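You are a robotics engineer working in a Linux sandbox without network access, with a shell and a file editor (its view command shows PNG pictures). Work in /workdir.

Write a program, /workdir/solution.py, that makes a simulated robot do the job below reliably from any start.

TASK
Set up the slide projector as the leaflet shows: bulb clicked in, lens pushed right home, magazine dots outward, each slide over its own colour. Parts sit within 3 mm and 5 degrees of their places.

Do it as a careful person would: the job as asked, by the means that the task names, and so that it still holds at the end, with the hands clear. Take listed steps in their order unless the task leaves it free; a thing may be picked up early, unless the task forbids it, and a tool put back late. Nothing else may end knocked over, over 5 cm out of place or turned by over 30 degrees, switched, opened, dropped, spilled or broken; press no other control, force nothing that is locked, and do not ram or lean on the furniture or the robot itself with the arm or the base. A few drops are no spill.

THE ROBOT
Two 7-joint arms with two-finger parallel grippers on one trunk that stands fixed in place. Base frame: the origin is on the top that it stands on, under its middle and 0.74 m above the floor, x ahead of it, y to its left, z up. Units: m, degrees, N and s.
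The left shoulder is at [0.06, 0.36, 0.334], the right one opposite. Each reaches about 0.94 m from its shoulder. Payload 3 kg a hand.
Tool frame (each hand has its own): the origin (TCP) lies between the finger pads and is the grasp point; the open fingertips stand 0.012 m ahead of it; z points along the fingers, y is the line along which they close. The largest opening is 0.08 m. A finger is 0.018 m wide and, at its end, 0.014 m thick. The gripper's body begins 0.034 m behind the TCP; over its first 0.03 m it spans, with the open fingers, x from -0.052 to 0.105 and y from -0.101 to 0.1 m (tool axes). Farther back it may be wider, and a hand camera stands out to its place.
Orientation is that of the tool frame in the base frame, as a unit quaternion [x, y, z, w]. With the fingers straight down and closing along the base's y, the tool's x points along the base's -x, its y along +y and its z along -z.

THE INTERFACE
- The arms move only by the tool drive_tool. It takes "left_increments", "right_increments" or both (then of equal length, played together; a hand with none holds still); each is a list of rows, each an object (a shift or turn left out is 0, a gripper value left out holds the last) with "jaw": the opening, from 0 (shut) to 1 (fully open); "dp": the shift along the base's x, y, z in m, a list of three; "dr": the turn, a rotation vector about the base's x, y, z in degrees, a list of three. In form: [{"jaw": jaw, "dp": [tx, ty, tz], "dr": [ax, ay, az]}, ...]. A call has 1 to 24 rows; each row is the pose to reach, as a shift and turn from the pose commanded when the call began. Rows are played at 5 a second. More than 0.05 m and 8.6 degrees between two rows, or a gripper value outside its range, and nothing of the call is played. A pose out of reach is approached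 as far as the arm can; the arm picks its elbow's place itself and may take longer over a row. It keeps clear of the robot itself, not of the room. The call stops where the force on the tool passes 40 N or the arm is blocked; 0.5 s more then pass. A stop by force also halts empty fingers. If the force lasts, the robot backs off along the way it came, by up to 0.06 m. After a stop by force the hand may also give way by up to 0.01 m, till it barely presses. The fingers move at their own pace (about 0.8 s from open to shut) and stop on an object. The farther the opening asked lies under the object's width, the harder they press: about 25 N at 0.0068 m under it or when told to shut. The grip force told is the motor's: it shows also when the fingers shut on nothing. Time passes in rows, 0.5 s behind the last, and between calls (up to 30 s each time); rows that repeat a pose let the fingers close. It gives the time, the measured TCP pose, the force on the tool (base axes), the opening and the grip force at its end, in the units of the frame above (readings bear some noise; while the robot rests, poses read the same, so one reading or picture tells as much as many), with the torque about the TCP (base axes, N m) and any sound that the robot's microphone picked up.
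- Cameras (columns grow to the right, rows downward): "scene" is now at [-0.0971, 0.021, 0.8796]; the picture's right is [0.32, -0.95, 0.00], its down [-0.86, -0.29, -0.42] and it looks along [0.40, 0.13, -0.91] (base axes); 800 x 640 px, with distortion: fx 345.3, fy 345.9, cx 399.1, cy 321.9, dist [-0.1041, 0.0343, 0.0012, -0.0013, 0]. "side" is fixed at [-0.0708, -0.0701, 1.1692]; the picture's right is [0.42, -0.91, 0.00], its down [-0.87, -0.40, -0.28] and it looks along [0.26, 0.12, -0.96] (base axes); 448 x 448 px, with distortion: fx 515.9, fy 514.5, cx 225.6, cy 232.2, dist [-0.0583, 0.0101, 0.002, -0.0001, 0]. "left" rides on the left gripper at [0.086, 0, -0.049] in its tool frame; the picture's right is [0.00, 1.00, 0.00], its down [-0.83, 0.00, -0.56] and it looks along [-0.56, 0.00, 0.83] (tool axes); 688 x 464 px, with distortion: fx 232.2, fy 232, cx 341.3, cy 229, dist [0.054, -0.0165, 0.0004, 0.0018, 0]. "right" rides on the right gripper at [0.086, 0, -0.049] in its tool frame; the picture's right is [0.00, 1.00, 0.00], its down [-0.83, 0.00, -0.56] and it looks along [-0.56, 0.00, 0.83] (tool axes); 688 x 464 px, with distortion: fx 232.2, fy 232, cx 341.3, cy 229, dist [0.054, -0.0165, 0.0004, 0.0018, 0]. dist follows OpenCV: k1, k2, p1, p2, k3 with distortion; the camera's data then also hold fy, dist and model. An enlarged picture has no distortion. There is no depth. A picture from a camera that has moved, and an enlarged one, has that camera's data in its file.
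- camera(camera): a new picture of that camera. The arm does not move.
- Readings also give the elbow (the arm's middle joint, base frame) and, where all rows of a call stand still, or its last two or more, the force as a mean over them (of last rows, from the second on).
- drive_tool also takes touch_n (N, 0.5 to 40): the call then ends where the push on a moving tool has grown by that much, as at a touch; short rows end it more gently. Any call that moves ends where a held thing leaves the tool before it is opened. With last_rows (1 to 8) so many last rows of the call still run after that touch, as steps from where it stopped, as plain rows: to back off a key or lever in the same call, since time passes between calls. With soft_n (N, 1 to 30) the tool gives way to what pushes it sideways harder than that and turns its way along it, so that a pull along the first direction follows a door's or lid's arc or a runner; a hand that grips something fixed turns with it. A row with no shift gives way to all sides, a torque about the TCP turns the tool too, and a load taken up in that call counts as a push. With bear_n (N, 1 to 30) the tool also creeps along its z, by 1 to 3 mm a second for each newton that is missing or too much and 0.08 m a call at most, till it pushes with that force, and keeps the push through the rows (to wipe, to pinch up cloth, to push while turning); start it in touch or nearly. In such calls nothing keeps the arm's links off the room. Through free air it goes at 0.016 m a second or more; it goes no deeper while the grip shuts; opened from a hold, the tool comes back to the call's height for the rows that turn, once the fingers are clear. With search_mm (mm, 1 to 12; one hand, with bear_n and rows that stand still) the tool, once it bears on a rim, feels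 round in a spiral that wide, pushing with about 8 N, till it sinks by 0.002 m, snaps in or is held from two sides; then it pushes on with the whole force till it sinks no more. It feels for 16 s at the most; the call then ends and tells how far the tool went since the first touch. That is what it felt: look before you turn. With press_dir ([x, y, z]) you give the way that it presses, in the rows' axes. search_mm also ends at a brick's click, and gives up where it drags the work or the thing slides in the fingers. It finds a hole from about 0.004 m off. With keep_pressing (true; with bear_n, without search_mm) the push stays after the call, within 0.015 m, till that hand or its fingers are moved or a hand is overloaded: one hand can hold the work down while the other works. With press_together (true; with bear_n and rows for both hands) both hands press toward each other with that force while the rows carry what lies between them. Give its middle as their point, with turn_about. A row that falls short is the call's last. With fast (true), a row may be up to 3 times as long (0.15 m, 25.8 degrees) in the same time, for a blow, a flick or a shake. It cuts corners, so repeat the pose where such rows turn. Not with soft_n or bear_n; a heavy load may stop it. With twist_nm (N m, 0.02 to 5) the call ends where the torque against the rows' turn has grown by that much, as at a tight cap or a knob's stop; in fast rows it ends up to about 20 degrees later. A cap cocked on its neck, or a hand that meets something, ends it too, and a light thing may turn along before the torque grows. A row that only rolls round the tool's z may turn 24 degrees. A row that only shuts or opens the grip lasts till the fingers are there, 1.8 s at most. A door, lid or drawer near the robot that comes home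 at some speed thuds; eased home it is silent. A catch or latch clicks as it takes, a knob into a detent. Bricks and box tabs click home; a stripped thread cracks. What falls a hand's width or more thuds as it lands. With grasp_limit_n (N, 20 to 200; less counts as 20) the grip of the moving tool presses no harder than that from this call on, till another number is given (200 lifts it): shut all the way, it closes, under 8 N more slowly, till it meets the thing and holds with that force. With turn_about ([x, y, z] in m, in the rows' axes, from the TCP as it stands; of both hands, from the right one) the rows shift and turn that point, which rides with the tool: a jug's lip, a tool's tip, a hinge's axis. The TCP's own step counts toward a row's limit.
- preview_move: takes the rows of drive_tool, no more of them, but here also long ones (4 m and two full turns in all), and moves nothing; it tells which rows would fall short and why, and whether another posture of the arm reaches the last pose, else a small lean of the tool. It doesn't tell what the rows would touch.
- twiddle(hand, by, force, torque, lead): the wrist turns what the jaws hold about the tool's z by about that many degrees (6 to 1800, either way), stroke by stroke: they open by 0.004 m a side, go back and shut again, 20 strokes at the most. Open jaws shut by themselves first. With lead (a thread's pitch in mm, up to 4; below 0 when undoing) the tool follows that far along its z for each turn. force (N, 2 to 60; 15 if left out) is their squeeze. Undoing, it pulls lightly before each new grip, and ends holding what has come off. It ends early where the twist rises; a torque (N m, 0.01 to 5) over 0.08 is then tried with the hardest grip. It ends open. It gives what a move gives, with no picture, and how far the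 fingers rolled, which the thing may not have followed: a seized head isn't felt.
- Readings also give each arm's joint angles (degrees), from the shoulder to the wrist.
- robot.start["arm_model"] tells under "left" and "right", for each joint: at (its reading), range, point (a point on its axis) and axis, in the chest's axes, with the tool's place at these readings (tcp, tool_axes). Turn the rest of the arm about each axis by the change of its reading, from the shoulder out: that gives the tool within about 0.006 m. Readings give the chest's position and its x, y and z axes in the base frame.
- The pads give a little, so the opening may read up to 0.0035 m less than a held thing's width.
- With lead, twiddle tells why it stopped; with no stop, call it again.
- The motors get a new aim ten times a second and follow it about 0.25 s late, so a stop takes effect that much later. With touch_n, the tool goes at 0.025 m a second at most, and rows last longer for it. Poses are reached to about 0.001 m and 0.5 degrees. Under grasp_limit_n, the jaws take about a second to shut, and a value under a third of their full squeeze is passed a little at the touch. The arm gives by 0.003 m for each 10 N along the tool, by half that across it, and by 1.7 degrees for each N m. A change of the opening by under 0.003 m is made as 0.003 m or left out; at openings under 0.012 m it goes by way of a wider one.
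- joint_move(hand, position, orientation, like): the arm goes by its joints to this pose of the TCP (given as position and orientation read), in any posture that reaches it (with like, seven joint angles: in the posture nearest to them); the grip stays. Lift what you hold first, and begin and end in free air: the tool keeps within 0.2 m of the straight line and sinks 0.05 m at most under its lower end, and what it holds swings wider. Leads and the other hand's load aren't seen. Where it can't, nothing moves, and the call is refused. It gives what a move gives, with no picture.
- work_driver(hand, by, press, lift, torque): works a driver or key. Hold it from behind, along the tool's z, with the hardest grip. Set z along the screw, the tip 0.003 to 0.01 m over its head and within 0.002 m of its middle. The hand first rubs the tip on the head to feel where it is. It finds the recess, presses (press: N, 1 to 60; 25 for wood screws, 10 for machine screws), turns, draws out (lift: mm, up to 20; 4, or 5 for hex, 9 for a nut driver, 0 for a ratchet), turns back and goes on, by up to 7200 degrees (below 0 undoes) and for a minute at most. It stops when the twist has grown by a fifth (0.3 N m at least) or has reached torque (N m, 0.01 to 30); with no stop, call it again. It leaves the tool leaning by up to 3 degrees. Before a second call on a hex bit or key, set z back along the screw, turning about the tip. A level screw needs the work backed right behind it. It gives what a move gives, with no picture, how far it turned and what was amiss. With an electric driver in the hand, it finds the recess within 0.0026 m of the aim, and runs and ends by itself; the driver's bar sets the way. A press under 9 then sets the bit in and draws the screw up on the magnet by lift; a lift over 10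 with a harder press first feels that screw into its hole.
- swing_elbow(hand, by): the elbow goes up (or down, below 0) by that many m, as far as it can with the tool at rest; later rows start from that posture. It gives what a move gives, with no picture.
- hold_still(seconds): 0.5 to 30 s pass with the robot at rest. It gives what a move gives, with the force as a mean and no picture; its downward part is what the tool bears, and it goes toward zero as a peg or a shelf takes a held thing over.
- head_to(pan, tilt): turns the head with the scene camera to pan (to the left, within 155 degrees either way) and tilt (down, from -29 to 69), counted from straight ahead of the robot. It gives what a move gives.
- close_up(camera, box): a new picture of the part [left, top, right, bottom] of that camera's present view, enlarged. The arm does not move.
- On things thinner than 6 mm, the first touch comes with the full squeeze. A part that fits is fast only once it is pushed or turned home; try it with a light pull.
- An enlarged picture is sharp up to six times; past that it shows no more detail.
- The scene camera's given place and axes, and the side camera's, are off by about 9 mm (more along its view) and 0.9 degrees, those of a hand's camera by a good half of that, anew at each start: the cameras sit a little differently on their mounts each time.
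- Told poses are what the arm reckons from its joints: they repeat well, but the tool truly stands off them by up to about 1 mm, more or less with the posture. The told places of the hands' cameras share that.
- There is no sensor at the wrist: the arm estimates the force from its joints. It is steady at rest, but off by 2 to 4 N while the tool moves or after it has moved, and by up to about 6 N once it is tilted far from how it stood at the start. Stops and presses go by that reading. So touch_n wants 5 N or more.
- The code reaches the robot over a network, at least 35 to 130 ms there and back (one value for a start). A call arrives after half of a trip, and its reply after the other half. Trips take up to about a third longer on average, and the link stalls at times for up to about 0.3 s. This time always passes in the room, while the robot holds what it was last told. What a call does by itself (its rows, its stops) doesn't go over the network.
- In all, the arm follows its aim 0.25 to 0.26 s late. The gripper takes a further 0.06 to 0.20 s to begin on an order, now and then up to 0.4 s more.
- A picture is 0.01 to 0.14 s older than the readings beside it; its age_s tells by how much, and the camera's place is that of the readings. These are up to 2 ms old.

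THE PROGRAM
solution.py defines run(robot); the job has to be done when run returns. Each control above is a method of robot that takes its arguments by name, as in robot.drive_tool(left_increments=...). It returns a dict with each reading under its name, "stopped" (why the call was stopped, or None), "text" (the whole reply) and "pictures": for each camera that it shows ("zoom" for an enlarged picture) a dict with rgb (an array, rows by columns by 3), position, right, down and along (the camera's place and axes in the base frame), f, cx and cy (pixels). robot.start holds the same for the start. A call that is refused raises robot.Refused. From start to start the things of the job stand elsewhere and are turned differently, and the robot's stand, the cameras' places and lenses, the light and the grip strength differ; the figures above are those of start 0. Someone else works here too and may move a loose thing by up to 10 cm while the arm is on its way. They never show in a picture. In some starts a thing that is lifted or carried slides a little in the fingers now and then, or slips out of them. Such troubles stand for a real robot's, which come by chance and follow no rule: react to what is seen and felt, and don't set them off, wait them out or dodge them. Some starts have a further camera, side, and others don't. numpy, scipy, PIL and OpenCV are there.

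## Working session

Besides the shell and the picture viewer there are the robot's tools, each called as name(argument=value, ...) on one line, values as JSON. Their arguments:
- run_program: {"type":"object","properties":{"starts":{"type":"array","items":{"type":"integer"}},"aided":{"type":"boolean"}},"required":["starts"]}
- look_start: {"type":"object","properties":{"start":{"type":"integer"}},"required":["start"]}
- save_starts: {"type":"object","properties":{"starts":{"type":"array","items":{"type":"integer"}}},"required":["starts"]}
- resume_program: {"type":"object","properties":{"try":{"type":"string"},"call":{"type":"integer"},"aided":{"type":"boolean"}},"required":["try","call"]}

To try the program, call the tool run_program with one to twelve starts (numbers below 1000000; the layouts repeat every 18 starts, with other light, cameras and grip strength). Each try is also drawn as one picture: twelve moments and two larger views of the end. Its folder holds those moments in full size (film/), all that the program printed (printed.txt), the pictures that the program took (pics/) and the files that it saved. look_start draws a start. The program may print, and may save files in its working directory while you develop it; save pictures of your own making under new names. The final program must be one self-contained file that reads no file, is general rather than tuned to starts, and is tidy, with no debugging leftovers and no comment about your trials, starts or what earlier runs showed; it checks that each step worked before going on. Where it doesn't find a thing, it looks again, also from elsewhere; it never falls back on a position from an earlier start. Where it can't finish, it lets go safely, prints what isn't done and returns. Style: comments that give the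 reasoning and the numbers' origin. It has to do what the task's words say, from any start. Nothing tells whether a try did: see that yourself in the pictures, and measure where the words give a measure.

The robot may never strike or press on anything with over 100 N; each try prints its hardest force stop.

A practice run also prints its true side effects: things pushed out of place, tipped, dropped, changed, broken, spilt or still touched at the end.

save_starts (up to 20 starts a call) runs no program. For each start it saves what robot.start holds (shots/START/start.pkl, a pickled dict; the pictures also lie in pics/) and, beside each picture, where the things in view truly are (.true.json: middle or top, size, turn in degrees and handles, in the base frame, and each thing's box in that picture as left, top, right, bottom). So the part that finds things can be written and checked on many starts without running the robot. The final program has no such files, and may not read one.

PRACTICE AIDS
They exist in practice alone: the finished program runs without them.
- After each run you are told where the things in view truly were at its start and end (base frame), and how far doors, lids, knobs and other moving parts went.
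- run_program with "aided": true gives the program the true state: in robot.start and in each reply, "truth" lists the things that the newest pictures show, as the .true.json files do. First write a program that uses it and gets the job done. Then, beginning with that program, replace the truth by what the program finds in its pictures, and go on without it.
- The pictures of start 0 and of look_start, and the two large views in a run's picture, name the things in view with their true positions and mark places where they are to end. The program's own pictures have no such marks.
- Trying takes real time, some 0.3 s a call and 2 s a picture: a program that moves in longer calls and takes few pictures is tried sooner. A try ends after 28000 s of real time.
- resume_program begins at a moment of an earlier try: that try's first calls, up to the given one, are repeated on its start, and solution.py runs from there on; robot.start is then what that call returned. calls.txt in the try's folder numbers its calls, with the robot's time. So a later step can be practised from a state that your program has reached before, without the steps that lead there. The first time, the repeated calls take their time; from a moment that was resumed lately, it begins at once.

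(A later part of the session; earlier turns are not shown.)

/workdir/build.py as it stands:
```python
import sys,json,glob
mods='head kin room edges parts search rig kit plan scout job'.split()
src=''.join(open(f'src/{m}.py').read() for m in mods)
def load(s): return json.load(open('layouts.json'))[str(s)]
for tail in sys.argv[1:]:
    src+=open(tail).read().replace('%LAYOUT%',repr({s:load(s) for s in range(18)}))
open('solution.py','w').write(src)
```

```bash
cd /workdir && cat src/parts.py src/kit.py
```

```text
# ---------------------------------------------------------------- the parts
# All sizes are in mm. They were measured by fitting these edge models to enlarged pictures.
X, Y, Z = np.eye(3)
O = np.zeros(3)
DARK, COOL = (-1, 0, 0), (0, -1, 0)  # tones, against the wood


def fingers_shape(width):
    """The fingers' clearest lines as the hand's own camera sees them, in the tool frame."""
    s = Shape(0.7)
    for side in (1, -1):
        for a, b in (((9, 9.3, -5), (9, 9.3, 7)), ((9, 14.26, -5), (9, 14.15, 7)), ((9, 1.5, 9.5), (9, 12.5, 9.5)),
                     ((-9, 1.5, -5.4), (-9, 6.5, -5.4)), ((8, 7.96, -6), (-8, 7.96, -6)),
                     ((9.2, 16.08, -7), (9.2, 24.5, -20)), ((9.2, 8.58, -7), (9.2, 15.4, -18)),
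                     ((-9.2, 8.6, -7), (-9.2, 14.5, -18))):
            s.line(*((np.array([a, b]) + Y * width * 500) * [1, side, 1]), X, X)
    return s


def feet_shape():
    """The outline of the arms' foot plates on the table, as the head's camera sees it."""
    outline = [(72, 0), (69, 20), (60.5, 37.5), (48, 52.5), (34.5, 62.5), (24, 69.5), (15, 83), (9, 90), (3, 94), (-5, 94),
               (-135, 68), (-146, 51), (-152, 33), (-154.5, 15), (-154.5, -15), (-152, -33), (-146, -51), (-135, -70)]
    s = Shape(3.0)
    for foot in FOOT.values():
        points = [foot * 1000 + [x, -y * np.sign(foot[1]), 0] for x, y in outline]
            s.line(a, b, Z, Z)
    return s


AXIS_Y, AXIS_Z = 42, 84  # the projector's optical axis, in its frame: x toward the lens, z up from the table
SOCKET_X, CONDENSER_X, FILTER_X, TRAY_Y = -93, -54, -18, -54
PITCH = 22  # of the magazine's slots and dots
WINDOW = (17.3, 11.5)  # half the width and height of a slide's picture


def projector_shape():
    s = Shape()
    s.block(-125, 125, -95, 95, -10, 50, 6)
    s.block(-113, 3, AXIS_Y - 36, AXIS_Y + 36, 47, 58.2, 2.5)
    s.block(-113, 3, AXIS_Y - 36, AXIS_Y + 36, 50, 51, outline=True)
    socket = np.array([SOCKET_X, AXIS_Y, 0])
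    s.drum(socket, "z", 13, 58, 70, hides=False)
    s.drum(socket, "z", 13, 58, 66.5, rims=(False, False), flanks=False)
    s.ring(socket, "z", 8.2, 70, (0, 1), (-1, 1))
    for side in (1, -1):
        for x, half in ((CONDENSER_X, 8.4), (FILTER_X, 5.9)):
            back = [(30.5, 58), (30.5, 83.8), (28.6, 83.8), (26.4, 80.4), (26.4, 58)]
            s.bar([(AXIS_Y + side * y, z) for y, z in back], x - half, x + half, "yzx")
            for way in (1, -1):
                cheek = [(0, 58), (0, 83.8), (0.8, 83.8), (3, 80.4), (3, 58)]
                s.bar([(x + way * (half - d), z) for d, z in cheek], AXIS_Y + side * 20.2, AXIS_Y + side * 26.4, "xzy")
        wall = [(0, 50), (0, 59), (2.2, 59), (4.1, 56.6), (4.1, 50)]
        s.bar([(side * (64 - d), z) for d, z in wall], TRAY_Y - 34.2, TRAY_Y + 34.2, "xzy")
        s.bar([(TRAY_Y + side * (34.2 - d), z) for d, z in wall], -60, 60, "yzx", ends=False)
    s.block(14, 36, AXIS_Y - 34, AXIS_Y + 34, 45, 118, 3)
    s.block(13.7, 15, AXIS_Y - 17, AXIS_Y + 17, 72, 96)
    barrel = np.array([0, AXIS_Y, AXIS_Z])
    s.drum(barrel, "x", 24.5, 36, 78, rims=(False, True), hides=False)
    s.drum(barrel, "x", 24.5, 36, 73.5, rims=(False, False), flanks=False)
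    s.ring(barrel, "x", 20.5, 78, (0, 1), (-1, 1))
    s.ring(barrel, "x", 18.5, 76, (-1, 1), (-1, 0))
    # Only what shows whether or not the parts are in.
    s.paint("enamel", 75, 117, -87, 5, 50, 50)
    s.paint("enamel", -117, -75, -87, -5, 50, 50)
    s.paint("enamel", 10, 117, 87, 87, 50, 50)
    for way in (1, -1):
        s.paint("not enamel", way * 150, way * 150, -80, 0, 25, 25)
        s.paint("not enamel", 10, 110, way * 120, way * 120, 25, 25)
    return s


PROJECTOR_BOXES = ([box(-125, 125, -95, 95, 0, 50), box(-113, 3, 6, 78, 50, 58), box(-106, -80, 29, 55, 58, 70),
                    box(14, 36, 8, 76, 50, 118), box(36, 78, 17.5, 66.5, 50, 100), box(36, 78, 26, 58, 100, 108.5),
                    box(-64, 64, -88.2, -84, 50, 59), box(-64, 64, -24, -19.8, 50, 59),
                    box(-64, -60, -84, -24, 50, 59), box(60, 64, -84, -24, 50, 59)]
                   + [box(x - half, x + half, AXIS_Y + side * 20, AXIS_Y + side * 30.5, 58, 84)
                      for x, half in ((CONDENSER_X, 8.4), (FILTER_X, 5.9)) for side in (1, -1)])


def bulb_shape():
    """Along z: base, flange, glass, cap."""
    s = Shape(1.0)
    s.drum(O, "z", 7.8, -27.6, -17.6, rims=(True, False))
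    s.ring(O, "z", 6.9, -28.5, (0, -1), (1, -1))
    s.drum(O, "z", 12.2, -17.6, -12.6)
    s.drum(O, "z", 13.9, -8, 20, rims=(False, False), tone=COOL)
    s.ring(O, "z", 13.9, 18.2, (1, 0), (1, 0))
    s.ring(O, "z", 7, 20, (1, 0), (0, 1), 6.8, tone=np.add(COOL, DARK))
    s.paint("brass", -3, 3, -3, 3, -25, -18)
    s.paint("black", -4, 4, -4, 4, 24, 24)
    s.paint("glass", -7, 7, -7, 7, -2, 10)
    return s


def lens_shape():
    """Along z: the tube, then the ribbed ring with the glass in its end."""
    s = Shape(1.5)
    s.drum(O, "z", 18, -34.5, 4)
    s.ring(O, "z", 16.5, -36, (0, -1), (1, -1))
    s.drum(O, "z", 22.8, 4, 34.8)
    s.ring(O, "z", 17.8, 35.8, (0, 1), (0, 1))
    s.paint("black", -13, 13, -13, 13, 14, 28)
    s.paint("steel", -8, 8, -8, 8, -28, -12)
    for way in (1, -1):
        s.paint("not black", 0, 0, way * 42, way * 42, 10, 30)
        s.paint("not steel", 0, 0, way * 35, way * 35, -30, -10)
    return s


def lens_end_shape(glass_up):
    """The colours of a lens that stands on an end: a disc in a dark ring. The tube's end is a mirror and may show anything."""
    s = Shape()
    if glass_up:
        s.paint("coating", -9, 9, -9, 9, 35, 35)
    level = 35 if glass_up else 6
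    for x, y in ((1, 0), (0, 1), (-1, 0), (0, -1)):
        s.paint("charcoal", 20.5 * x - 3 * y, 20.5 * x + 3 * y, 20.5 * y - 3 * x, 20.5 * y + 3 * x, level, level)
        s.paint("not charcoal", 36 * x, 36 * x, 36 * y, 36 * y, 20, 20)
    return s


def plate_shape(colour, thickness, side, rounding, glass=0.0):
    """A square frame, x across it."""
    s = Shape(1.0)
    s.paint(colour, 0, 0, -22, 22, side / 2 - 1.5, side / 2 - 1.5)
    s.paint("not " + colour, 0, 0, -22, 22, side / 2 + 8, side / 2 + 8)
    for way in (1, -1):
        s.paint(colour, 0, 0, way * (side / 2 - 2), way * (side / 2 - 2), 20 if colour == "grey" else 4, 20)
        s.paint("not " + colour, way * (thickness / 2 + 5), way * (thickness / 2 + 5), -18, 18, side / 2 + 3, side / 2 + 3)
    s.block(-thickness / 2, thickness / 2, -side / 2, side / 2, -side / 2, side / 2, rounding)
    # Seen edge-on, only its corners tell where it lies in its plane, so they get many points.
    for y, z in SIGNS[:4, 1:]:
        corner = (y * Y + z * Z) * (side / 2 - 0.3 * rounding)
        s.edge(corner + np.linspace(-1, 1, 12)[:, None] * (thickness / 2 - rounding) * X, X, y * Y, z * Z)
    for way in (1, -1):
        if glass:
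            s.ring(O, "x", glass, way * thickness / 2, (0, way), (0, way))
        else:
            window = [(way * thickness / 2, y * WINDOW[0], z * WINDOW[1])
                      for y, z in ((1, 1), (1, -1), (-1, -1), (-1, 1), (1, 1))]
            for a, b in zip(window, window[1:]):
                s.line(a, b, way * X, way * X, printed=True)
    return s


def cover_shape():
    s = Shape()
    s.block(-62, 62, -40, 40, 0, 78)
    s.block(-25, 25, -7, 7, 73, 96, 2.5)
    for way in (1, -1):
        # The inner rim of its open side, the outer edges of its vents, and its ports tell which way up it is.
        s.line((-59, way * 37, 0), (59, way * 37, 0), -Z, -way * Y, outline=True)
        s.line((way * 59, -37, 0), (way * 59, 37, 0), -Z, -way * X, outline=True)
        for z in (25.9, 64.4):
            s.line((-45, way * 40.2, z), (45, way * 40.2, z), way * Y, way * Y, printed=True)
        s.ring(34 * Z, "x", 20, way * 62.4, (0, way), (0, way), printed=True)
    s.paint("black", -18, 18, -3, 3, 91, 91)
    for way in (1, -1):
        s.paint("enamel", way * 42, way * 56, -34, 34, 78, 78)
        s.paint("enamel", -56, 56, way * 34, way * 34, 78, 78)
    return s


def hood_shape():
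    """The colours of a cover that has toppled: its handle may be hidden, and its shaded inside may show."""
    s = Shape()
    s.paint("lining", -54, 54, -32, 32, 8, 70)
    for way in (1, -1):
        s.paint("not lining", way * 88, way * 88, -20, 20, 39, 39)
        s.paint("not lining", -40, 40, way * 70, way * 70, 39, 39)
        s.paint("not lining", -40, 40, 0, 0, 39 + way * 70, 39 + way * 70)
    return s


def magazine_shape():
    """The dots are on its -y side."""
    s = Shape()
    for k in range(-2, 4):
        back, front = max((k - 1) * PITCH + 2, -59), min(k * PITCH - 2, 59)
        top = ([(back, 26), (back + 2, 28)] if k > -2 else [(back, 28)]) + (
            [(front - 2, 28), (front, 26)] if k < 3 else [(front, 28)])
        s.bar([(back, 2 * (k > -2))] + top + [(front, 2 * (k < 3))], -26.2, 26.2, "xzy", ends=False)
    s.block(-59, 59, -29, 29, 0, 4, edges=False)
    for side in (1, -1):
        s.bar([(side * y, z) for y, z in ((29, 0), (29, 28), (27.6, 28), (26.2, 26.2), (26.2, 2))], -59, 59, "yzx")
    s.paint("black", -54, 54, -24, 24, 26, 26)
    for way in (1, -1):
        s.paint("not black", -54, 54, way * 45, way * 45, 14, 14)
        s.paint("not black", way * 75, way * 75, -24, 24, 14, 14)
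    return s


def block_shape():
    """The wooden block with a hole for the bulb."""
    s = Shape(2.0)
    s.block(-30, 30, -30, 30, 0, 19)
    s.ring(O, "z", 8.5, 19, (0, 1), (0, 1))
    s.paint("hole", -3, 3, -3, 3, 19, 19)
    for way in (1, -1):
        s.paint("pine", way * 24, way * 24, -24, 24, 19, 19)
        s.paint("pine", -12, 12, way * 24, way * 24, 19, 19)
    return s


def leaflet_shape():
    """A card folded to a roof, the printed side toward -y."""
    s = Shape(6.0)
    s.bar([(-96.5, 0), (52, 265), (96.5, 0)], -210, 210, "yzx")
    for z in (10, 50, 90):
        y = -96.5 + z * 148.5 / 265
        s.paint("white", -195, 195, y, y, z, z)
        s.paint("not wood", -195, 195, y, y, z, z)
    # The wall behind may be as pale as the card, so only the table serves to tell where it ends.
    s.paint("wood", -195, 195, -115, -115, 0, 0)
    s.paint("not white", -195, 195, -125, -115, 0, 0)
    s.paint("wood", -230, -230, -90, -70, 0, 0)
    s.paint("wood", 230, 230, -90, -70, 0, 0)
    return s


# ---------------------------------------------------------------- how each part is held and where it goes
Grip = namedtuple("Grip", "T width cost")  # the tool in the part's frame, and the part's width there
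PAD = 0.003  # the pads' middle lies this far ahead of the TCP, and 9 mm behind the fingertips
HAND_EYE = np.array([0.086, 0, -0.049])  # where a hand's camera rides
HALF_TURN = turn("z", 180)
ROUND_ABOUT = [turn("z", angle) for angle in range(0, 360, 12)]
COLOURS = ("red", "white", "blue", "yellow", "green")  # as the leaflet has them, from the projector's back
STEEP = (0, 10, -10, 20, -20, 29, -29, 40, -40, 52, -52)  # the camera meets the table at 30, the rear block at 53


def mm(x=0.0, y=0.0, z=0.0):
    return shift(x / 1000, y / 1000, z / 1000)


def grips(at, closing, approach, width, leans=(0,), cost=0.0, pad=(0, 0)):
    """Grips on this point of a part, either way round, leaning about the closing line.

    The point lies in the pads' middle, or else so many mm off it along the tool's x and z.
    """
    return [Grip(pose(np.array(at) / 1000, np.column_stack([np.cross(y, approach), y, approach]))
                 @ turn("y", lean) @ mm(-pad[0], 0, -pad[1]) @ shift(z=-PAD), width / 1000, cost + (lean / 40) ** 2)
            for y in (closing, -closing) for lean in leans]


class Part:
    """A thing on the table, with the stances in which it may rest there, the usual one first.

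    `least` is the share of its edges that a picture must show: true fits find more, and false ones less.
    `rolls` lists the turns that leave a round part as it was, `alike` those that the edges don't tell.
    `grips` serve to put a part in, `spare` ones only to get it out of a tight place.
    `seat` is its place in the frame of its `home`, and `entry` gives the offsets (mm) by which it gets there.
    `landings` are the poses, relative to the seat, in which it may be let go, each with a cost, and `play` is how
    far (m) the fingers open for that. It may be let go if it stops short by no more than `slack` (m).
    """

    def __init__(self, name, shape, boxes, least=0.5, stances=(SAME,), grips=(), spare=(), rolls=(SAME,),
                 alike=(SAME,), home=None, seat=None, entry=(), landings=None, play=0.008, slack=0.003):
        self.name, self.shape, self.boxes, self.least = name, shape, boxes, least
        self.stances, self.rolls, self.alike = list(stances), rolls, alike
        self.leans = []  # further stances, for a fallen part
        self.looks = [shape]  # the colours by which a fallen part is sought
        self.jams = [SAME]  # poses, relative to the seat, in which it may stick
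        self.twins = []  # turns that leave its outline nearly as it was
        self.echoes = []  # shifts under which most of its edges fall on one another
        self.grips, self.spare = self.usable(grips), self.usable(spare)
        self.home, self.seat, self.entry, self.play, self.slack = home, seat, entry, play, slack
        self.landings = landings or [(0.0, roll) for roll in rolls]
        self.holder = None  # the hand that holds it, or its home once it is put in
        self.T = None  # its pose, relative to the holder if it has one
        self.grip = None  # by which a hand holds it
        self.level = True  # whether it is known to stand in its usual stance
        self.sure = False  # whether a hand's camera has measured it where it stands
        self.fast = False  # whether it was pushed home
        self.alarms = 0  # how often it has seemed to slip in the present grip
        self.last = None  # where it was last known to be
        self.decoys = []  # places where it seemed to be, but wasn't

    def seats_with(self, grip):
        return any(grip is other for other in self.grips)

    def rests_with(self, grip):
        """Whether this grip can leave it on the table in its usual stance. If not, it goes from hand to hand."""
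        return len(self.rolls) > 1 or grip.T[2, 2] < -0.5

    def edge_on(self):
        return False

    def likeliest(self, guesses, most):
        """The best poses of these (match, pose), but for those where it has been sought in vain twice."""
        return [T for match, T in sorted(guesses, key=lambda guess: -guess[0])
                if match > 0.2 and sum(np.linalg.norm(T[:3, 3] - place) < 0.015 for place in self.decoys) < 2][:most]

    def levelled(self, T, index=0):
        """The pose nearest to T in which it rests in one of its stances."""
        stance = max((self.stances[index] @ same for same in (*self.alike, *self.rolls)), key=lambda S: S[2, :3] @ T[2, :3])
        return shift(*T[:2, 3]) @ turn("z", yaw_of(T @ inv(stance))) @ stance

    def blindness(self, hold):
        """From 0 to 1, how nearly the hand's camera sees only a round part's thick end, which doesn't tell how it leans."""
        off_axis = np.degrees(np.arccos(unit(apply(hold, HAND_EYE))[2]))
        return max(1 - off_axis / 22, 0) * (len(self.rolls) > 1)

    def usable(self, grips):
        """Those grips in which the hand's body stays clear of it. They cost more if its camera then sees little."""
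        boxes, halves = stacked(HAND_BOXES)
        return [grip._replace(cost=grip.cost + 2.5 * self.blindness(grip.T)) for grip in grips
                if box_gap((grip.T @ boxes)[None], halves, *stacked(self.boxes))[0] > 0.003]

    def seated(self, landing):
        """Its pose in its home after this landing; the seat keeps the way round and takes out the lean."""
        return self.seat @ turn("z", round(yaw_of(landing)))


class Plate(Part):
    """A slide or glass. It goes in the way round that it stands in its rack, unless that is hard.

    `glass` is the radius of its glass, if it has one; `by_faces` and `by_edges` are the costs of those grips.
    """

    def __init__(self, name, colour, size, rounding, glass, by_faces, by_edges, **seating):
        thickness, side, self.pitch = size  # the pitch is that of the slots in its rack
        top, leans = side / 2 - 6, (0, 15, -15, 30, -30)  # the fingers' shanks then stay above its neighbours
        holds = grips((0, 0, top), X, -Z, thickness, leans, by_faces) + grips((0, 0, top - 4), Y, -Z, side, leans, by_edges)
        holds += grips((0, 0, -top), X, Z, thickness, (0,), by_faces + 2)
        spare = []
        for way in (1, -1):
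            for slant in np.radians((-12, 0, 12, 24, 36, 48, 60, 72)):
                approach = -np.cos(slant) * Z - np.sin(slant) * way * Y
                holds += grips((0, way * top, top), X, approach, thickness, (0,), by_faces + 2)
            # If it lies flat, the fingertips take its edges just clear of the table.
            for closing, off, lean in itertools.product((Y, Z), (0, 14, -14), (0, 20, -20)):
                spare += grips(way * (1 - thickness / 2) * X + off * np.cross(X, closing), closing, -way * X, side, (lean,),
                               6 + abs(off) / 7 + abs(lean) / 5, (-9 * np.sign(lean), 9))
        # In its rack it stands 4 mm above the table.
        stances = [mm(z=side / 2 + 4), mm(z=thickness / 2) @ turn("y", 90)]
        boxes = [box(-thickness / 2, thickness / 2, -side / 2, side / 2, -side / 2, side / 2)]
        alike = [flip @ turn("x", angle) for flip in (SAME, HALF_TURN) for angle in range(0, 360, 90 if glass else 180)]
        super().__init__(name, plate_shape(colour, thickness, side, rounding, glass), boxes, 0.5, stances, holds, spare,
                         alike=alike, landings=[(0.0, SAME), (6.0, HALF_TURN)], play=0.005, slack=0.004, **seating)
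        self.leans = [mm(z=side / 2 * np.cos(np.radians(lean)) + 4) @ turn("y", lean) for lean in (30, 60)]
        self.leans += [mm(z=side / 2 + 11) @ turn("x", swing) for swing in (20, 45)]  # dropped back askew into its rack
        self.jams += [mm(z=10) @ turn("x", swing) for swing in (20, -20, 45, -45, 70, -70)]

    def seats_with(self, grip):
        return True

    def rests_with(self, grip):
        return False

    def edge_on(self):
        """Whether a hand holds it by its faces."""
        return self.holder in OTHER and abs(self.T[1, 0]) > 0.9


def make_bulb(projector):
    """It lies on the table and has to stand in the socket, so the fingers come from its top or across its glass."""
    holds = (grips((0, 0, 14), Y, -Z, 28) + grips((2, 0, 5), Y, -X, 28, (0, 12, -12, 25, -25, 45, -45), 1)
             + grips((4, 0, 12), Y, -X, 28, (52, -52), 2))
    spare = [grip for z, width, cost in ((16, 28, 3), (-5, 28, 3), (-17, 25, 5))
             for grip in grips((3, 0, z), Y, -X, width, STEEP, cost)]
    spare += [grip for x in (0, 5, -5) for grip in grips(O, Z, -X, 57, (0,), 3, (x, 5))]  # by its two ends
    return Part("bulb", bulb_shape(), [box(-14, 14, -14, 14, -17.6, 28.5), box(-8, 8, -8, 8, -28.5, -17.6)], 0.42,
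                [mm(z=14) @ turn("y", -90), mm(z=36.6)], holds, spare, rolls=ROUND_ABOUT,
                home=projector, seat=mm(SOCKET_X, AXIS_Y, 87.3), entry=[(0, 0, 45), (0, 0, 16)])


def make_cover(projector):
    """It is held by its handle, or by a wall if it has toppled. Both its ends have the port for the light."""
    holds = (grips((0, 0, 89), Y, -Z, 14) + grips((0, 0, 92), Y, -Z, 14, (15, -15, 30, -30), 0.5)
             + grips((0, 0, 89), X, -Z, 50, (0,), 1.5))
    spare = grips((0, 0, 92), X, -Z, 50, (15, -15, 30, -30), 3)
    for way in (1, -1):
        spare += grips((0, way * 38.5, 7), Y, Z, 3, (0, 25, -25), 5)
        spare += grips((way * 60.5, 0, 7), X, Z, 3, (0, 25, -25, 45, -45), 6)
        spare += grips((0, way * 2, 90), X, unit((0, -2 * way, -1)), 50, (0,), 4)
    cover = Part("cover", cover_shape(), [box(-62, 62, -40, 40, 0, 78), box(-25, 25, -7, 7, 78, 96)], 0.5,
                 [SAME, mm(z=40) @ turn("x", 90), mm(z=62) @ turn("y", 90)], holds, spare, alike=(SAME, HALF_TURN),
                 home=projector, seat=mm(-55, AXIS_Y, 50), entry=[(0, 0, 90), (0, 0, 74)],
                 landings=[(0.0, SAME), (0.0, HALF_TURN)])
    cover.leans = [mm(z=87.5) @ turn("x", 151)]  # upside down, it tips over on its handle
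    cover.looks.append(hood_shape())
    cover.twins = [mm(z=39) @ turn("x", angle) @ mm(z=-39) for angle in (90, 180, 270)]
    return cover


def make_lens(projector):
    """It is held by its thick end, since the 40 mm of the thin one go into the barrel."""
    lens = Part("lens", lens_shape(), [box(-18, 18, -18, 18, -36, 4), box(-23, 23, -23, 23, 4, 36)], 0.46,
                [mm(z=23) @ turn("y", -90), mm(z=36), mm(z=36) @ turn("x", 180)],
                grips((2, 0, 21), Y, -X, 46, (0, 15, -15, 30, -30, 45, -45)),
                grips((2, 0, -15), Y, -X, 36, STEEP, 3) + grips((2, 0, 0), Z, -X, 72, (0,), 4), rolls=ROUND_ABOUT,
                home=projector, seat=mm(74, AXIS_Y, AXIS_Z) @ turn("y", 90), entry=[(48, 0, 45), (48, 0, 0), (44, 0, 0)])
    lens.looks += [lens_end_shape(True), lens_end_shape(False)]
    return lens


def make_magazine(projector):
    """The cover stands in the way of the hand's body, so the magazine lands on its outer edge, leaning outward."""
    holds = grips((33, 0, 24), Y, -Z, 58, (0, 10, -10)) + grips((-25, 0, 22), Y, -Z, 58, (0, 25, -25), 3)
    spare = [grip for x in (0, 30, -30) for grip in grips((x, 0, 20), Y, -Z, 58, (0, 20, -20, 40, -40), 3)]
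    spare += [grip._replace(T=turn("x", lean) @ mm(0, 24 * np.sin(np.radians(lean))) @ grip.T)
              for lean in (8, -8) for x in (33, -33) for grip in grips((x, 0, 24), Y, -Z, 58, (0,), 6)]
    for x in (22, -22):  # if it lies upside down or on a side
        spare += grips((x, 0, 8), Y, Z, 58, (0, 20, -20), 6)
        spare += grips((x, 19, 14), Z, -Y, 28, (0, 20, -20), 6) + grips((x, -19, 14), Z, Y, 28, (0, 20, -20), 6)
    magazine = Part("magazine", magazine_shape(), [box(-59, 59, -29, 29, 0, 28)], 0.4,
                    [SAME, mm(z=28) @ turn("x", 180), mm(z=29) @ turn("x", 90), mm(z=59) @ turn("y", 90)], holds, spare,
                    alike=(SAME, HALF_TURN), home=projector, seat=mm(0, TRAY_Y, 50), entry=[(0, 0, 60), (0, 0, 15)],
                    landings=[(lean / 8, mm(0, -28.6) @ turn("x", lean) @ mm(0, 29)) for lean in (7, 9, 11)], play=0.009)
    magazine.echoes = [mm(k * PITCH) for k in (-2, -1, 1, 2)]
    magazine.jams += [mm(0, way * 7, 5.5) @ turn("x", way * 11) for way in (1, -1)]  # with one side on the tray's rim
    return magazine


def make_kit():
    """All the things by name, the easiest to tell first, and the parts in the leaflet's order."""
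    projector = Part("projector", projector_shape(), PROJECTOR_BOXES, 0.33)
    bulb, cover, lens, magazine = (make(projector) for make in (make_bulb, make_cover, make_lens, make_magazine))
    condenser, heat_filter = (
        Plate(name, colour, (thickness, 52, 44), rounding=0.8, glass=20, by_faces=2, by_edges=0,
              home=projector, seat=mm(x, AXIS_Y, AXIS_Z), entry=[(0, 0, 68), (0, 0, 31)])
        for name, colour, thickness, x in (("condenser", "grey", 10, CONDENSER_X), ("heat filter", "jade", 5, FILTER_X)))
    red, white, blue, yellow, green = slides = [
        Plate(colour + " slide", colour, (3, 50, 36), rounding=1, glass=0, by_faces=0, by_edges=6,
              home=magazine, seat=mm(PITCH * (k - 2), 0, 29), entry=[(0, 0, 70), (0, 0, 29)])
        for k, colour in enumerate(COLOURS)]
    slope = np.degrees(np.arctan2(265, 148.5))
    leaflet = Part("leaflet", leaflet_shape(), placed(mm(0, -96.5) @ turn("x", slope), [box(-210, 210, 0, 304, -25, 3)])
                   + [box(-210, 210, -40, 100, 0, 95), box(-210, 210, 10, 100, 0, 190), box(-210, 210, 45, 100, 0, 268)])
    block = Part("lamp block", block_shape(), [box(-30, 30, -30, 30, 0, 19)])
    things = [leaflet, projector, cover, magazine, lens, red, blue, yellow, green, heat_filter, white, condenser, bulb, block]
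    return {part.name: part for part in things}, [bulb, condenser, heat_filter, cover, lens, magazine, *slides]
```

```bash
cd /workdir && python3 build.py && awk 'length>130' solution.py | wc -l && wc -l solution.py && cat lg.sh && sed -n 95,175p runs/081_start817/log.txt | cut -c1-200
```

```text
0
2795 solution.py
#!/bin/bash
# lg.sh run from to
sed -n "$2,$3p" runs/$1/log.txt | sed -e 's/ (the readings are from after the stop)//; s/; the commanded pose is now the measured one//; s/  */ /g' | cut -c1-${4:-170}
  look_out lens t 299 real 516
    f036_lens climb12 w0.002 found 0.84 share 0.08 moved [-21.2  19.6  12.2] [-63.9  75.1 -69.5] vs truth [-190.8  210.8   -6.8]
  look_out lens t 311 real 534
    f037_lens climb12 w0.002 found 0.31 share 0.77 moved [ 7.9 -1.1 -1.1] [-2.9 -4.6  7.6] vs truth [  1.2  -9.5 -20.1]
  look_out lens t 332 real 560
  look_out lens t 342 real 582
      > unlike [ 14.   0. -15.  -0.  -0.  -0.   0.]
      > unlike [ 29.   0. -29.   0.  -0.  -0.   0.]
    f038_lens climb5 w0.008 found 0.36 share 0.94 moved [ 4.9 -0.7 -1.9] [ 15.6 -20.  -18.8] vs truth [ -8.2  11.  -20.9]
    f039_lens climb12 w0.004 found 0.34 share 0.92 moved [9.2 0.4 2.9] [ -4.5 -14.6  -4.9] vs truth [ -4.   12.  -16.1]
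    f040_lens climb12 w0.023 found 0.40 share 0.66 moved [-1.2  8.8 14.8] [96.8  1.9 58.7] vs truth [ -63.1 -253.9   -4.2]
  look_out lens t 355 real 601
    f041_lens climb12 w0.001 found 0.32 share 0.23 moved [ 39.1  79.6 -91. ] [  8.7 103.   27. ] vs truth [-73.  168.3 -19. ]
    f042_lens climb12 w0.014 found 0.32 share 1.00 moved [ 8.6 -5.5 11.9] [-52.1 -70.6 -28.9] vs truth [-8.9 -6.9 -7.1]
  look_out lens t 365 real 615
    f043_lens climb12 w0.006 found 0.38 share 1.00 moved [ 36.7 -13.3  -0.3] [  4.7   6.5 131.9] vs truth [-139.9  224.   121.7]
  look_out lens t 381 real 642
    f044_lens climb5 w0.013 found 0.37 share 0.94 moved [8.8 0.6 4.1] [-1.3 -9.2 -4. ] vs truth [ -7.    7.9 -14.9]
    f045_lens climb12 w0.008 found 0.35 share 0.82 moved [4.8 1.8 5.6] [ -2.2   4.2 -12.1] vs truth [-11.    9.1 -13.4]
   survey -> leaflet [533  88   0] d3; projector [233  93   0] d1; magazine [ 326 -308    0] d1; lens [414 -18  27] d18; red slide [ 177 -232   29] d0; blue slide [ 185 -267   29] d0; yellow slide [ 1
   tilts [('lamp house cover', 0, [201, 155, 98]), ('projection lens', 126, [421, -26, 42]), ('slide magazine', 0, [326, -308, 14])]
  inspect lens t 401 real 655
    f046_lens refine found 0.22 share 1.00 moved [-6.6  3.8 -3.5] [-3.9  0.9  8.4] vs truth [-13.6  11.8 -18.5]
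Setback: the lens isn't where it was.
  recover False t 415 real 673
  survey  t 415 real 673
   overview -> True
    f047_lens climb12 w0.011 found 0.33 share 0.77 moved [-35.3 -42.8 -13.3] [ 46.3 -76.8   1.5] vs truth [-111.7 -300.1  -19.3]
  look_out lens t 428 real 697
    f048_lens climb5 w0.004 found 0.35 share 0.92 moved [-5.2 -1.8 -2. ] [-0.8 -0.8  4.8] vs truth [-11.8  -4.2 -21. ]
    f049_lens climb12 w0.004 found 0.60 share 0.32 moved [-24.9   8.7  17.4] [ -0.3 -18.7 -81.5] vs truth [-135.9  141.6   48.4]
    f050_lens climb12 w0.010 found 0.33 share 1.00 moved [ 0.3 -8.5  8.4] [-37.7 -86.3  33. ] vs truth [-17.5  -4.4 -10.6]
  look_out lens t 446 real 717
  look_out lens t 465 real 733
    f051_lens climb5 w0.004 found 0.32 share 0.91 moved [-1.6  0.8 -3.6] [-0.6 -9.1 14.7] vs truth [ -8.8  -4.9 -22.6]
    f052_lens climb12 w0.006 found 0.37 share 0.88 moved [53.3 46.9 62.6] [ 51.5 -76.7  -9.1] vs truth [23.7 47.1 43.6]
  look_out lens t 487 real 750
    f053_lens climb12 w0.002 found 0.58 share 0.16 moved [ 4.3 17.8 11.7] [-55.4  73.8   2.1] vs truth [-148.9 -311.1   -7.3]
    f054_lens climb12 w0.032 found 0.34 share 0.85 moved [ 2.4 11.2 13. ] [-43.7  87.7 -69.7] vs truth [ -66.5 -249.7   -6. ]
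  look_out lens t 496 real 765
    f055_lens climb12 w0.005 found 0.51 share 0.75 moved [17.7 -1.2  0.4] [-4.8  1.3 -0. ] vs truth [-85.7 125.2  42.4]
   survey -> leaflet [533  88   0] d3; projector [233  93   0] d1; magazine [ 326 -308    0] d1; lens [335  99  84] d158; red slide [ 177 -232   29] d0; blue slide [ 185 -267   29] d0; yellow slide [ 
   tilts [('lamp house cover', 0, [201, 155, 98]), ('projection lens', 126, [421, -26, 42]), ('slide magazine', 0, [326, -308, 14])]
  inspect lens t 507 real 775
    f056_lens refine found 0.38 share 0.87 moved [2.3 0.7 0.9] [ 1.1  2.4 -0.2] vs truth [-83.4 125.9  43.3]
    f057_lens climb4 w0.474 found 0.47 share 0.77 moved [ 0.5 -1.1 -3.1] [-3.9  1.9  0.2] vs truth [-82.9 124.7  40.2]
    f058_lens climb12 w0.003 found 0.58 share 0.07 moved [-36.5   1.6 -50.4] [ 0.1 -0.2 -6.8] vs truth [-228.7  201.4  -19.4]
Setback: the lens isn't where it was.
  recover False t 514 real 794
  survey  t 514 real 794
   overview -> True
    f059_lens climb12 w0.018 found 0.31 share 0.66 moved [49.2 39.7  2.9] [ -1.1   0.5 113.8] vs truth [ -65.5 -266.7  -16.1]
  look_out lens t 531 real 821
  look_out lens t 551 real 838
  look_out lens t 561 real 852
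    f060_lens climb12 w0.014 found 0.33 share 0.89 moved [  1.9 -14.2  14.9] [-41.9 -81.  -18.1] vs truth [-18.8  -4.2  -4.1]
  look_out lens t 571 real 862
    f061_lens climb5 w0.006 found 0.41 share 0.90 moved [ 4.4 -4.8  1.7] [  8.8 -18.4  -8.3] vs truth [ -3.4   4.9 -17.3]
    f062_lens climb12 w0.003 found 0.34 share 0.87 moved [ 7.3 -2.6  1.4] [-18.3 -12.2  -1.7] vs truth [ -0.5   7.  -17.6]
   survey -> leaflet [533  88   0] d3; projector [233  93   0] d1; magazine [ 326 -308    0] d1; lens [418 -21  25] d18; red slide [ 177 -232   29] d0; blue slide [ 185 -267   29] d0; yellow slide [ 1
   tilts [('lamp house cover', 0, [201, 155, 98]), ('projection lens', 126, [421, -26, 42]), ('slide magazine', 0, [326, -308, 14])]
  inspect lens t 580 real 873
    f063_lens refine found 0.29 share 0.99 moved [ 1.4 -5.1  3.6] [  5.4  -0.8 -11.8] vs truth [ -2.   -0.3 -13.6]
    f064_lens climb4 w0.311 found 0.31 share 0.99 moved [-1.3 -0.3 -0.9] [ 0.1 -0.3 -0.2] vs truth [ -3.3  -0.6 -14.5]
Setback: the lens isn't where it was.
  recover False t 587 real 885
  survey  t 587 real 885
   overview -> True
    f065_lens climb12 w0.001 found 0.54 share 0.06 moved [-16.7  -1.7  11.6] [ 92.5 -35.4  67.5] vs truth [-161.2  206.8   -7.4]
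  look_out lens t 602 real 902
    f066_lens climb12 w0.011 found 0.38 share 1.00 moved [ 2.5 11.6 11.3] [ 82.2 -33.   53.9] vs truth [-17.7  -4.1  -7.7]
  look_out lens t 618 real 914
    f067_lens climb12 w0.002 found 0.73 share 0.10 moved [-99.6  39.2  37.4] [-83.7  35.6 -36.6] vs truth [-158.8  159.9   31.4]
  look_out lens t 628 real 929
    f068_lens climb12 w0.006 found 0.95 share 0.07 moved [13.5 -0.5 11. ] [ 17.  -93.5 -52.9] vs truth [-339.9  245.    -8. ]
  look_out lens t 639 real 942
    f069_lens climb12 w0.009 found 0.44 share 0.50 moved [ 2.8 -2.6 -0.6] [  2.8   1.5 -93.3] vs truth [ -89.1 -266.6  -19.6]
  look_out lens t 648 real 957
    f070_lens climb12 w0.005 found 0.70 share 0.48 moved [-109.3  146.    60.2] [ 17.6 179.1   1.8] vs truth [-130.2  141.3   41.2]
   survey -> leaflet [533  88   0] d3; projector [233  93   0] d1; magazine [ 326 -308    0] d1; lens [291 115  83] d197; red slide [ 177 -232   29] d0; blue slide [ 185 -267   29] d0; yellow slide [ 
   tilts [('lamp house cover', 0, [201, 155, 98]), ('projection lens', 126, [421, -26, 42]), ('slide magazine', 0, [326, -308, 14])]
```

```bash
cd /workdir && ls runs/081_start817 | head -150 | tr '\n' ' '; cat devtail.py; cat dv.py
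```

```text
calls.txt f001_bulb.jpg f001_bulb.pkl f002_lamp_block.jpg f002_lamp_block.pkl f003_projector.jpg f003_projector.pkl f004_cover.jpg f004_cover.pkl f005_cover.jpg f005_cover.pkl f006_cover.jpg f006_cover.pkl f007_projector.jpg f007_projector.pkl f008_cover.jpg f008_cover.pkl f009_projector.jpg f009_projector.pkl f010_projector.jpg f010_projector.pkl f011_cover.jpg f011_cover.pkl f012_lens.jpg f012_lens.pkl f013_lens.jpg f013_lens.pkl f014_lens.jpg f014_lens.pkl f015_lens.jpg f015_lens.pkl f016_lens.jpg f016_lens.pkl f017_lens.jpg f017_lens.pkl f018_lens.jpg f018_lens.pkl f019_lens.jpg f019_lens.pkl f020_lens.jpg f020_lens.pkl f021_leaflet.jpg f021_leaflet.pkl f022_lens.jpg f022_lens.pkl f023_lens.jpg f023_lens.pkl f024_lens.jpg f024_lens.pkl f025_lens.jpg f025_lens.pkl f026_lens.jpg f026_lens.pkl f027_lens.jpg f027_lens.pkl f028_lens.jpg f028_lens.pkl f029_lens.jpg f029_lens.pkl f030_lens.jpg f030_lens.pkl f031_lens.jpg f031_lens.pkl f032_lens.jpg f032_lens.pkl f033_lens.jpg f033_lens.pkl f034_lens.jpg f034_lens.pkl f035_lens.jpg f035_lens.pkl f036_lens.jpg f036_lens.pkl f037_lens.jpg f037_lens.pkl f038_lens.jpg f038_lens.pkl f039_lens.jpg f039_lens.pkl f040_lens.jpg f040_lens.pkl f041_lens.jpg f041_lens.pkl f042_lens.jpg f042_lens.pkl f043_lens.jpg f043_lens.pkl f044_lens.jpg f044_lens.pkl f045_lens.jpg f045_lens.pkl f046_lens.jpg f046_lens.pkl f047_lens.jpg f047_lens.pkl f048_lens.jpg f048_lens.pkl f049_lens.jpg f049_lens.pkl f050_lens.jpg f050_lens.pkl f051_lens.jpg f051_lens.pkl f052_lens.jpg f052_lens.pkl f053_lens.jpg f053_lens.pkl f054_lens.jpg f054_lens.pkl f055_lens.jpg f055_lens.pkl f056_lens.jpg f056_lens.pkl f057_lens.jpg f057_lens.pkl f058_lens.jpg f058_lens.pkl f059_lens.jpg f059_lens.pkl f060_lens.jpg f060_lens.pkl f061_lens.jpg f061_lens.pkl f062_lens.jpg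 f062_lens.pkl f063_lens.jpg f063_lens.pkl f064_lens.jpg f064_lens.pkl f065_lens.jpg f065_lens.pkl f066_lens.jpg f066_lens.pkl f067_lens.jpg f067_lens.pkl f068_lens.jpg f068_lens.pkl f069_lens.jpg f069_lens.pkl f070_lens.jpg f070_lens.pkl f071_lens.jpg f071_lens.pkl f072_lens.jpg f072_lens.pkl f073_lens.jpg f073_lens.pkl f074_lens.jpg f074_lens.pkl f075_lens.jpg 

# ================================================================ development harness
import pickle, time, sys, re
np.set_printoptions(precision=3, suppress=True, linewidth=200)
NAMES = {'slide projector': 'projector', 'condenser lens': 'condenser', 'lamp house cover': 'cover', 'projection lens': 'lens', 'slide magazine': 'magazine', 'projector bulb': 'bulb'}
import builtins
LOG = open('log.txt', 'w')
def print(*a):
    builtins.print(*a, file=LOG, flush=True)
    if str(a[0]).startswith(('Setback', 'Not done', 'The proj')): builtins.print(*a)
COUNT = [0]; T0 = time.time()
def overlay(shot, shape, T, screens):
    im = np.ascontiguousarray(shot.rgb[..., ::-1])
    m = Marks(shape, T, shot, 0.001, screens, most=5000)
    if len(m.index):
        for p, a in zip(m.pixels, m.agreement(np.zeros(len(m.index)), 0.0005).max(1)):
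            cv2.circle(im, tuple((p * 16).astype(int)), 16, (0, 255, 0) if a > 0.4 else (0, 0, 255), -1, cv2.LINE_AA, 4)
    return im
def truth_pose(t, bulb_yaw=0):
    n = NAMES.get(t['name'], t['name']); c = np.array(t['centre']); T = pose(c) @ turn('z', t['yaw'])
    if n == 'bulb': return n, pose(c) @ turn('z', bulb_yaw) @ turn('y', 90) if t['tilt'] > 45 else pose(c)
    if n == 'lens': return n, T @ turn('y', 90)
    if n in ('condenser', 'heat filter') or n.endswith(' slide'): return n, T
    return n, T @ shift(z=-t['size'][2] / 2)
_measure = Scout.measure
def measure(self, shot, part, spread, reach, axes=None, blur=0.00025, seeds=range(6)):
    who = sys._getframe(1).f_code.co_name
    r = _measure(self, shot, part, spread, reach, axes, blur, seeds)
    if who == 'confirm' and (r.share < 0.15 or shows(part, r, True)): return r
    if who != 'fitted': record(self, shot, part, self.where(part), r, spread, reach, axes, who)
    return r
_climb = Scout.climb
def climb(self, shot, part, starts, spread, reach, blur, worth, rounds, axes=None):
    r = _climb(self, shot, part, starts, spread, reach, blur, worth, rounds, axes)
    if r[0] > 0 and (shot.size[0] < 1000 or part.last is not None) and r[1].found > 0.3: record(self, shot, part, starts[0], r[1], spread, reach, axes, 'climb%d w%.3f' % (rounds, r[0]))
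    return r
Scout.climb = climb
def record(self, shot, part, T0, r, spread, reach, axes, who):
    T, found, share = r
    screens = self.screens(T0[:3, 3], part)
    COUNT[0] += 1
    name = 'f%03d_%s' % (COUNT[0], part.name.replace(' ', '_'))
    cv2.imwrite(name + '.jpg', overlay(shot, part.shape, T, screens))
    pickle.dump(dict(jpg=cv2.imencode('.jpg', shot.rgb, [1, 96])[1], f=shot.f, centre=shot.centre, pose=shot.pose, boxes=shot.boxes, balls=shot.balls, balance=shot.balance, T0=T0, T=T, spread=spread, reach=reach, screens=screens, axes=axes, part=part.name, who=who, found=found, share=share), open(name + '.pkl', 'wb'))
    A = pose(T0[:3, 3]) if axes is None else axes
    D = inv(A) @ T @ inv(T0) @ A
    tr = [truth_pose(t)[1][:3, 3] for t in self.rig.read.get('truth', []) if NAMES.get(t['name'], t['name']) == part.name]
    print('   ', name, who, 'found %.2f share %.2f' % (found, share), 'moved', (D[:3, 3] * 1000).round(1), Rotation.from_matrix(D[:3, :3]).as_rotvec(degrees=True).round(1), 'vs truth' if tr else '', ((T[:3, 3] - tr[0]) * 1000).round(1) if tr else '')
Scout.measure = measure
_do = Rig.do
SKIP = re.compile(r'^(hardest press|left_|right_|chest|head pan|time:|stops so far|(left|right) joints allow)')
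SEEN = {}
def do(self, control, **a):
    try: r = _do(self, control, **a)
    except Setback as e:
        print('      > REFUSED', control, str(e)[:150]); raise
    for t in r.get('truth') or []:
        n = NAMES.get(t['name'], t['name']); c = np.array(t.get('centre', [0, 0, 0])); p = JOB[0].kit.get(n) if JOB[0] else None
        if p is not None and p.holder in OTHER: SEEN.pop(n, None); continue
        if n in SEEN and np.linalg.norm(SEEN[n][0] - c) > 0.003: print('      ! TRULY MOVED', n, ((c - SEEN[n][0]) * 1000).round(), 'between', SEEN[n][1], r.get('time'), control)
        SEEN[n] = c, r.get('time')
    if 'bear_n' in a and 'search_mm' not in a:
        h = 'left' if 'left_increments' in a else 'right'; print('      > BEAR', h, r[h + '_position'], r[h + '_force'], len(a[h + '_increments']), np.round(a[h + '_increments'][-1]['dp'], 3))
    if control == 'joint_move' and np.abs(self.angles(a['hand']) - a['like']).max() > 8: print('      > unlike', (self.angles(a['hand']) - a['like']).round())
    if control not in ('close_up', 'preview_move'):
        for l in r.get('text', '').split('\n'):
            if l and not SKIP.match(l):
                print('      >', control, '%.1f' % r.get('time', 0), l.replace('the force on the tool changed by as much as was asked', 'TOUCH').replace("; the commanded pose now lies on the row's line, as far along as the tool got", '')[:200])
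    return r
Rig.do = do
def show(x):
    if isinstance(x, Part): return x.name
    if isinstance(x, Visit): return 'visit %.1f %s' % (x.cost, x.angles.round() if x.poses else '')
    if isinstance(x, Grip): return 'grip w%.0f c%.1f' % (x.width * 1000, x.cost)
    if isinstance(x, (str, bool, np.bool_)) or x is None: return str(x)
    if isinstance(x, float): return '%.3g' % x
    if isinstance(x, tuple): return ' '.join(map(show, x))
    return ''
def trace(cls, name, before=True, after=None):
    f = getattr(cls, name)
    def g(self, *a, **k):
        rig = getattr(self, 'rig', self)
        if before: print('==' if name == 'install' else ' ', name, show(a), 't %.0f real %.0f' % (rig.read['time'], time.time() - T0))
        r = f(self, *a, **k)
        if after: print('  ', name, '->', after(self, r, *a))
        return r
    setattr(cls, name, g)
def surveyed(self, r):
    tr = dict(truth_pose(t) for t in self.rig.read.get('truth', []) if 'yaw' in t)
    return '; '.join('%s %s%s' % (p.name, (self.where(p)[:3, 3] * 1000).round().astype(int), ' d%.0f' % (1000 * apart(self.where(p), tr[p.name])[0]) if p.name in tr else '') for p in self.known() if p.holder is None)
LAST = [None]
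def keep(self, r):
    s = r; name = 'o%03d' % COUNT[0]
    pickle.dump(dict(jpg=cv2.imencode('.jpg', s.rgb, [1, 96])[1], f=s.f, centre=s.centre, pose=s.pose, boxes=s.boxes, balls=s.balls, balance=s.balance, truth=self.read.get('truth')), open(name + '.pkl', 'wb'))
    cv2.imwrite(name + '.jpg', np.ascontiguousarray(s.rgb[..., ::-1]))
    return self.head_aligned
for n in 'install put_in set_down hand_over clear_way drag recover inspect look_out show_side edge_out'.split(): trace(Job, n)
trace(Job, 'survey', True, surveyed)
trace(Rig, 'overview', False, keep)
for n in 'plan_pick read_dots'.split(): trace(Job, n, False, lambda s, r, *a: show(a[:1]) + ' ' + show(r))
trace(Rig, 'calibrate', False, lambda s, r, h: '%s %s %s' % (h, r, (s.mount[h][:3, 3] * 1000).round(1)))
trace(Job, 'grasp', False, lambda s, r, h, *a: 'width %.1f' % (s.rig.width(h) * 1000))
trace(Job, 'push_home', False, lambda s, r, h, p, l, f: '%s off %s force %s' % (r, ((inv(s.where(p.home))[:3, :3] @ (s.rig.tool(h) - s.entry_poses(p, l, p.T)[-1])[:3, 3]) * 1000).round(1), s.rig.read[h + '_force']))
def dumpstate(job, name):
    def ref(h): return h.name if isinstance(h, Part) else h
    parts = {n: dict(T=p.T, holder=ref(p.holder), grip=tuple(p.grip) if p.grip else None, gi=([g is p.grip for g in p.grips + p.spare] + [True]).index(True), level=p.level, sure=p.sure, fast=p.fast, last=p.last, decoys=p.decoys, seat=p.seat) for n, p in job.kit.items()}
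    read = {k: v for k, v in job.rig.read.items() if k != 'pictures'}
    pickle.dump(dict(parts=parts, walls=job.walls, racks={p.name: b for p, b in job.racks.items()}, bare=job.bare, failures=job.failures, area=job.area, doubt=job.doubt, table=job.table, read=read, mount=job.rig.mount, head=job.rig.head), open(name, 'wb'))
JOB = [None]; _init = Job.__init__
def init(self, rig): _init(self, rig); JOB[0] = self
Job.__init__ = init
def sinit(self, *a):
    Exception.__init__(self, *a)
    if JOB[0]: dumpstate(JOB[0], 's%03d.pkl' % COUNT[0])
Setback.__init__ = sinit
_end = Job.end_shows
def end_shows(self, plate):
    pic = self.picture; box_ = []
    self.picture = lambda *a: box_.append(pic(*a)) or box_[-1]
    r = _end(self, plate); del self.picture
    shot, T = box_[0], self.where(plate)
    tips = apply(T, SIGNS * plate.boxes[0][1] * [0, 1, 1]); tip = tips[np.argmin(shot.project(tips)[:, 1])]
    beyond = unit(np.cross(shot.pose[:3, 0], tip - shot.eye)); along = np.arange(-0.005, 0.004, 0.0002)
    shown = shot.sample(shot.channels, shot.project(tip + along[:, None] * beyond)); d = np.linalg.norm((shown[4:] - shown[:-4]) * [0.4, 1, 1], axis=1); k = np.argmax(d > np.clip(0.55 * d.max(), 0.1, 0.2))
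    record(self, shot, plate, T, Sighting(T, 0, 0), None, None, None, 'end %s at %.1f max %.2f' % (r, 1000 * along[2 + k + np.argmax(d[k:k + 5])], d.max()))
    return r
Job.end_shows = end_shows
from dev import *
import dev; everything(); from dev import *
exec(open('devtail.py').read().split('_measure = ')[0].replace("LOG = open('log.txt', 'w')","LOG=sys.stdout").replace('def print','def _print'))
LAY=json.load(open('layouts.json'))
def truths(d,start):
    tr=dict(truth_pose(t,t.get('azimuth',0)) for t in LAY[str(start%18)].values())
    tr.update(dict(truth_pose(t) for t in d.get('truth') or [] if 'yaw' in t and NAMES.get(t['name'],t['name'])!='bulb')); return tr
def loadstate(f):
    d=pickle.load(open(f,'rb')); rig=Rig.__new__(Rig); rig.read,rig.mount,rig.head=d['read'],d['mount'],d['head']; rig.rested=True
    J=Job(rig)
    for n,q in d['parts'].items():
        p=J.kit[n]
        for k in 'T level sure fast last decoys seat'.split(): setattr(p,k,q[k])
        p.holder=J.kit.get(q['holder'],q['holder'])
        if q['grip']: p.grip=(p.grips+p.spare+[Grip(*q['grip'])])[q['gi']]
    J.walls,J.bare,J.failures,J.area,J.table=d['walls'],d['bare'],d['failures'],d['area'],d['table']; J.racks={J.kit[n]:b for n,b in d['racks'].items()}
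    J.doubt=d.get('doubt',J.doubt*0.1)
    return J
def gi(p,g): return ([x is g for x in p.grips+p.spare]+[True]).index(True)
```

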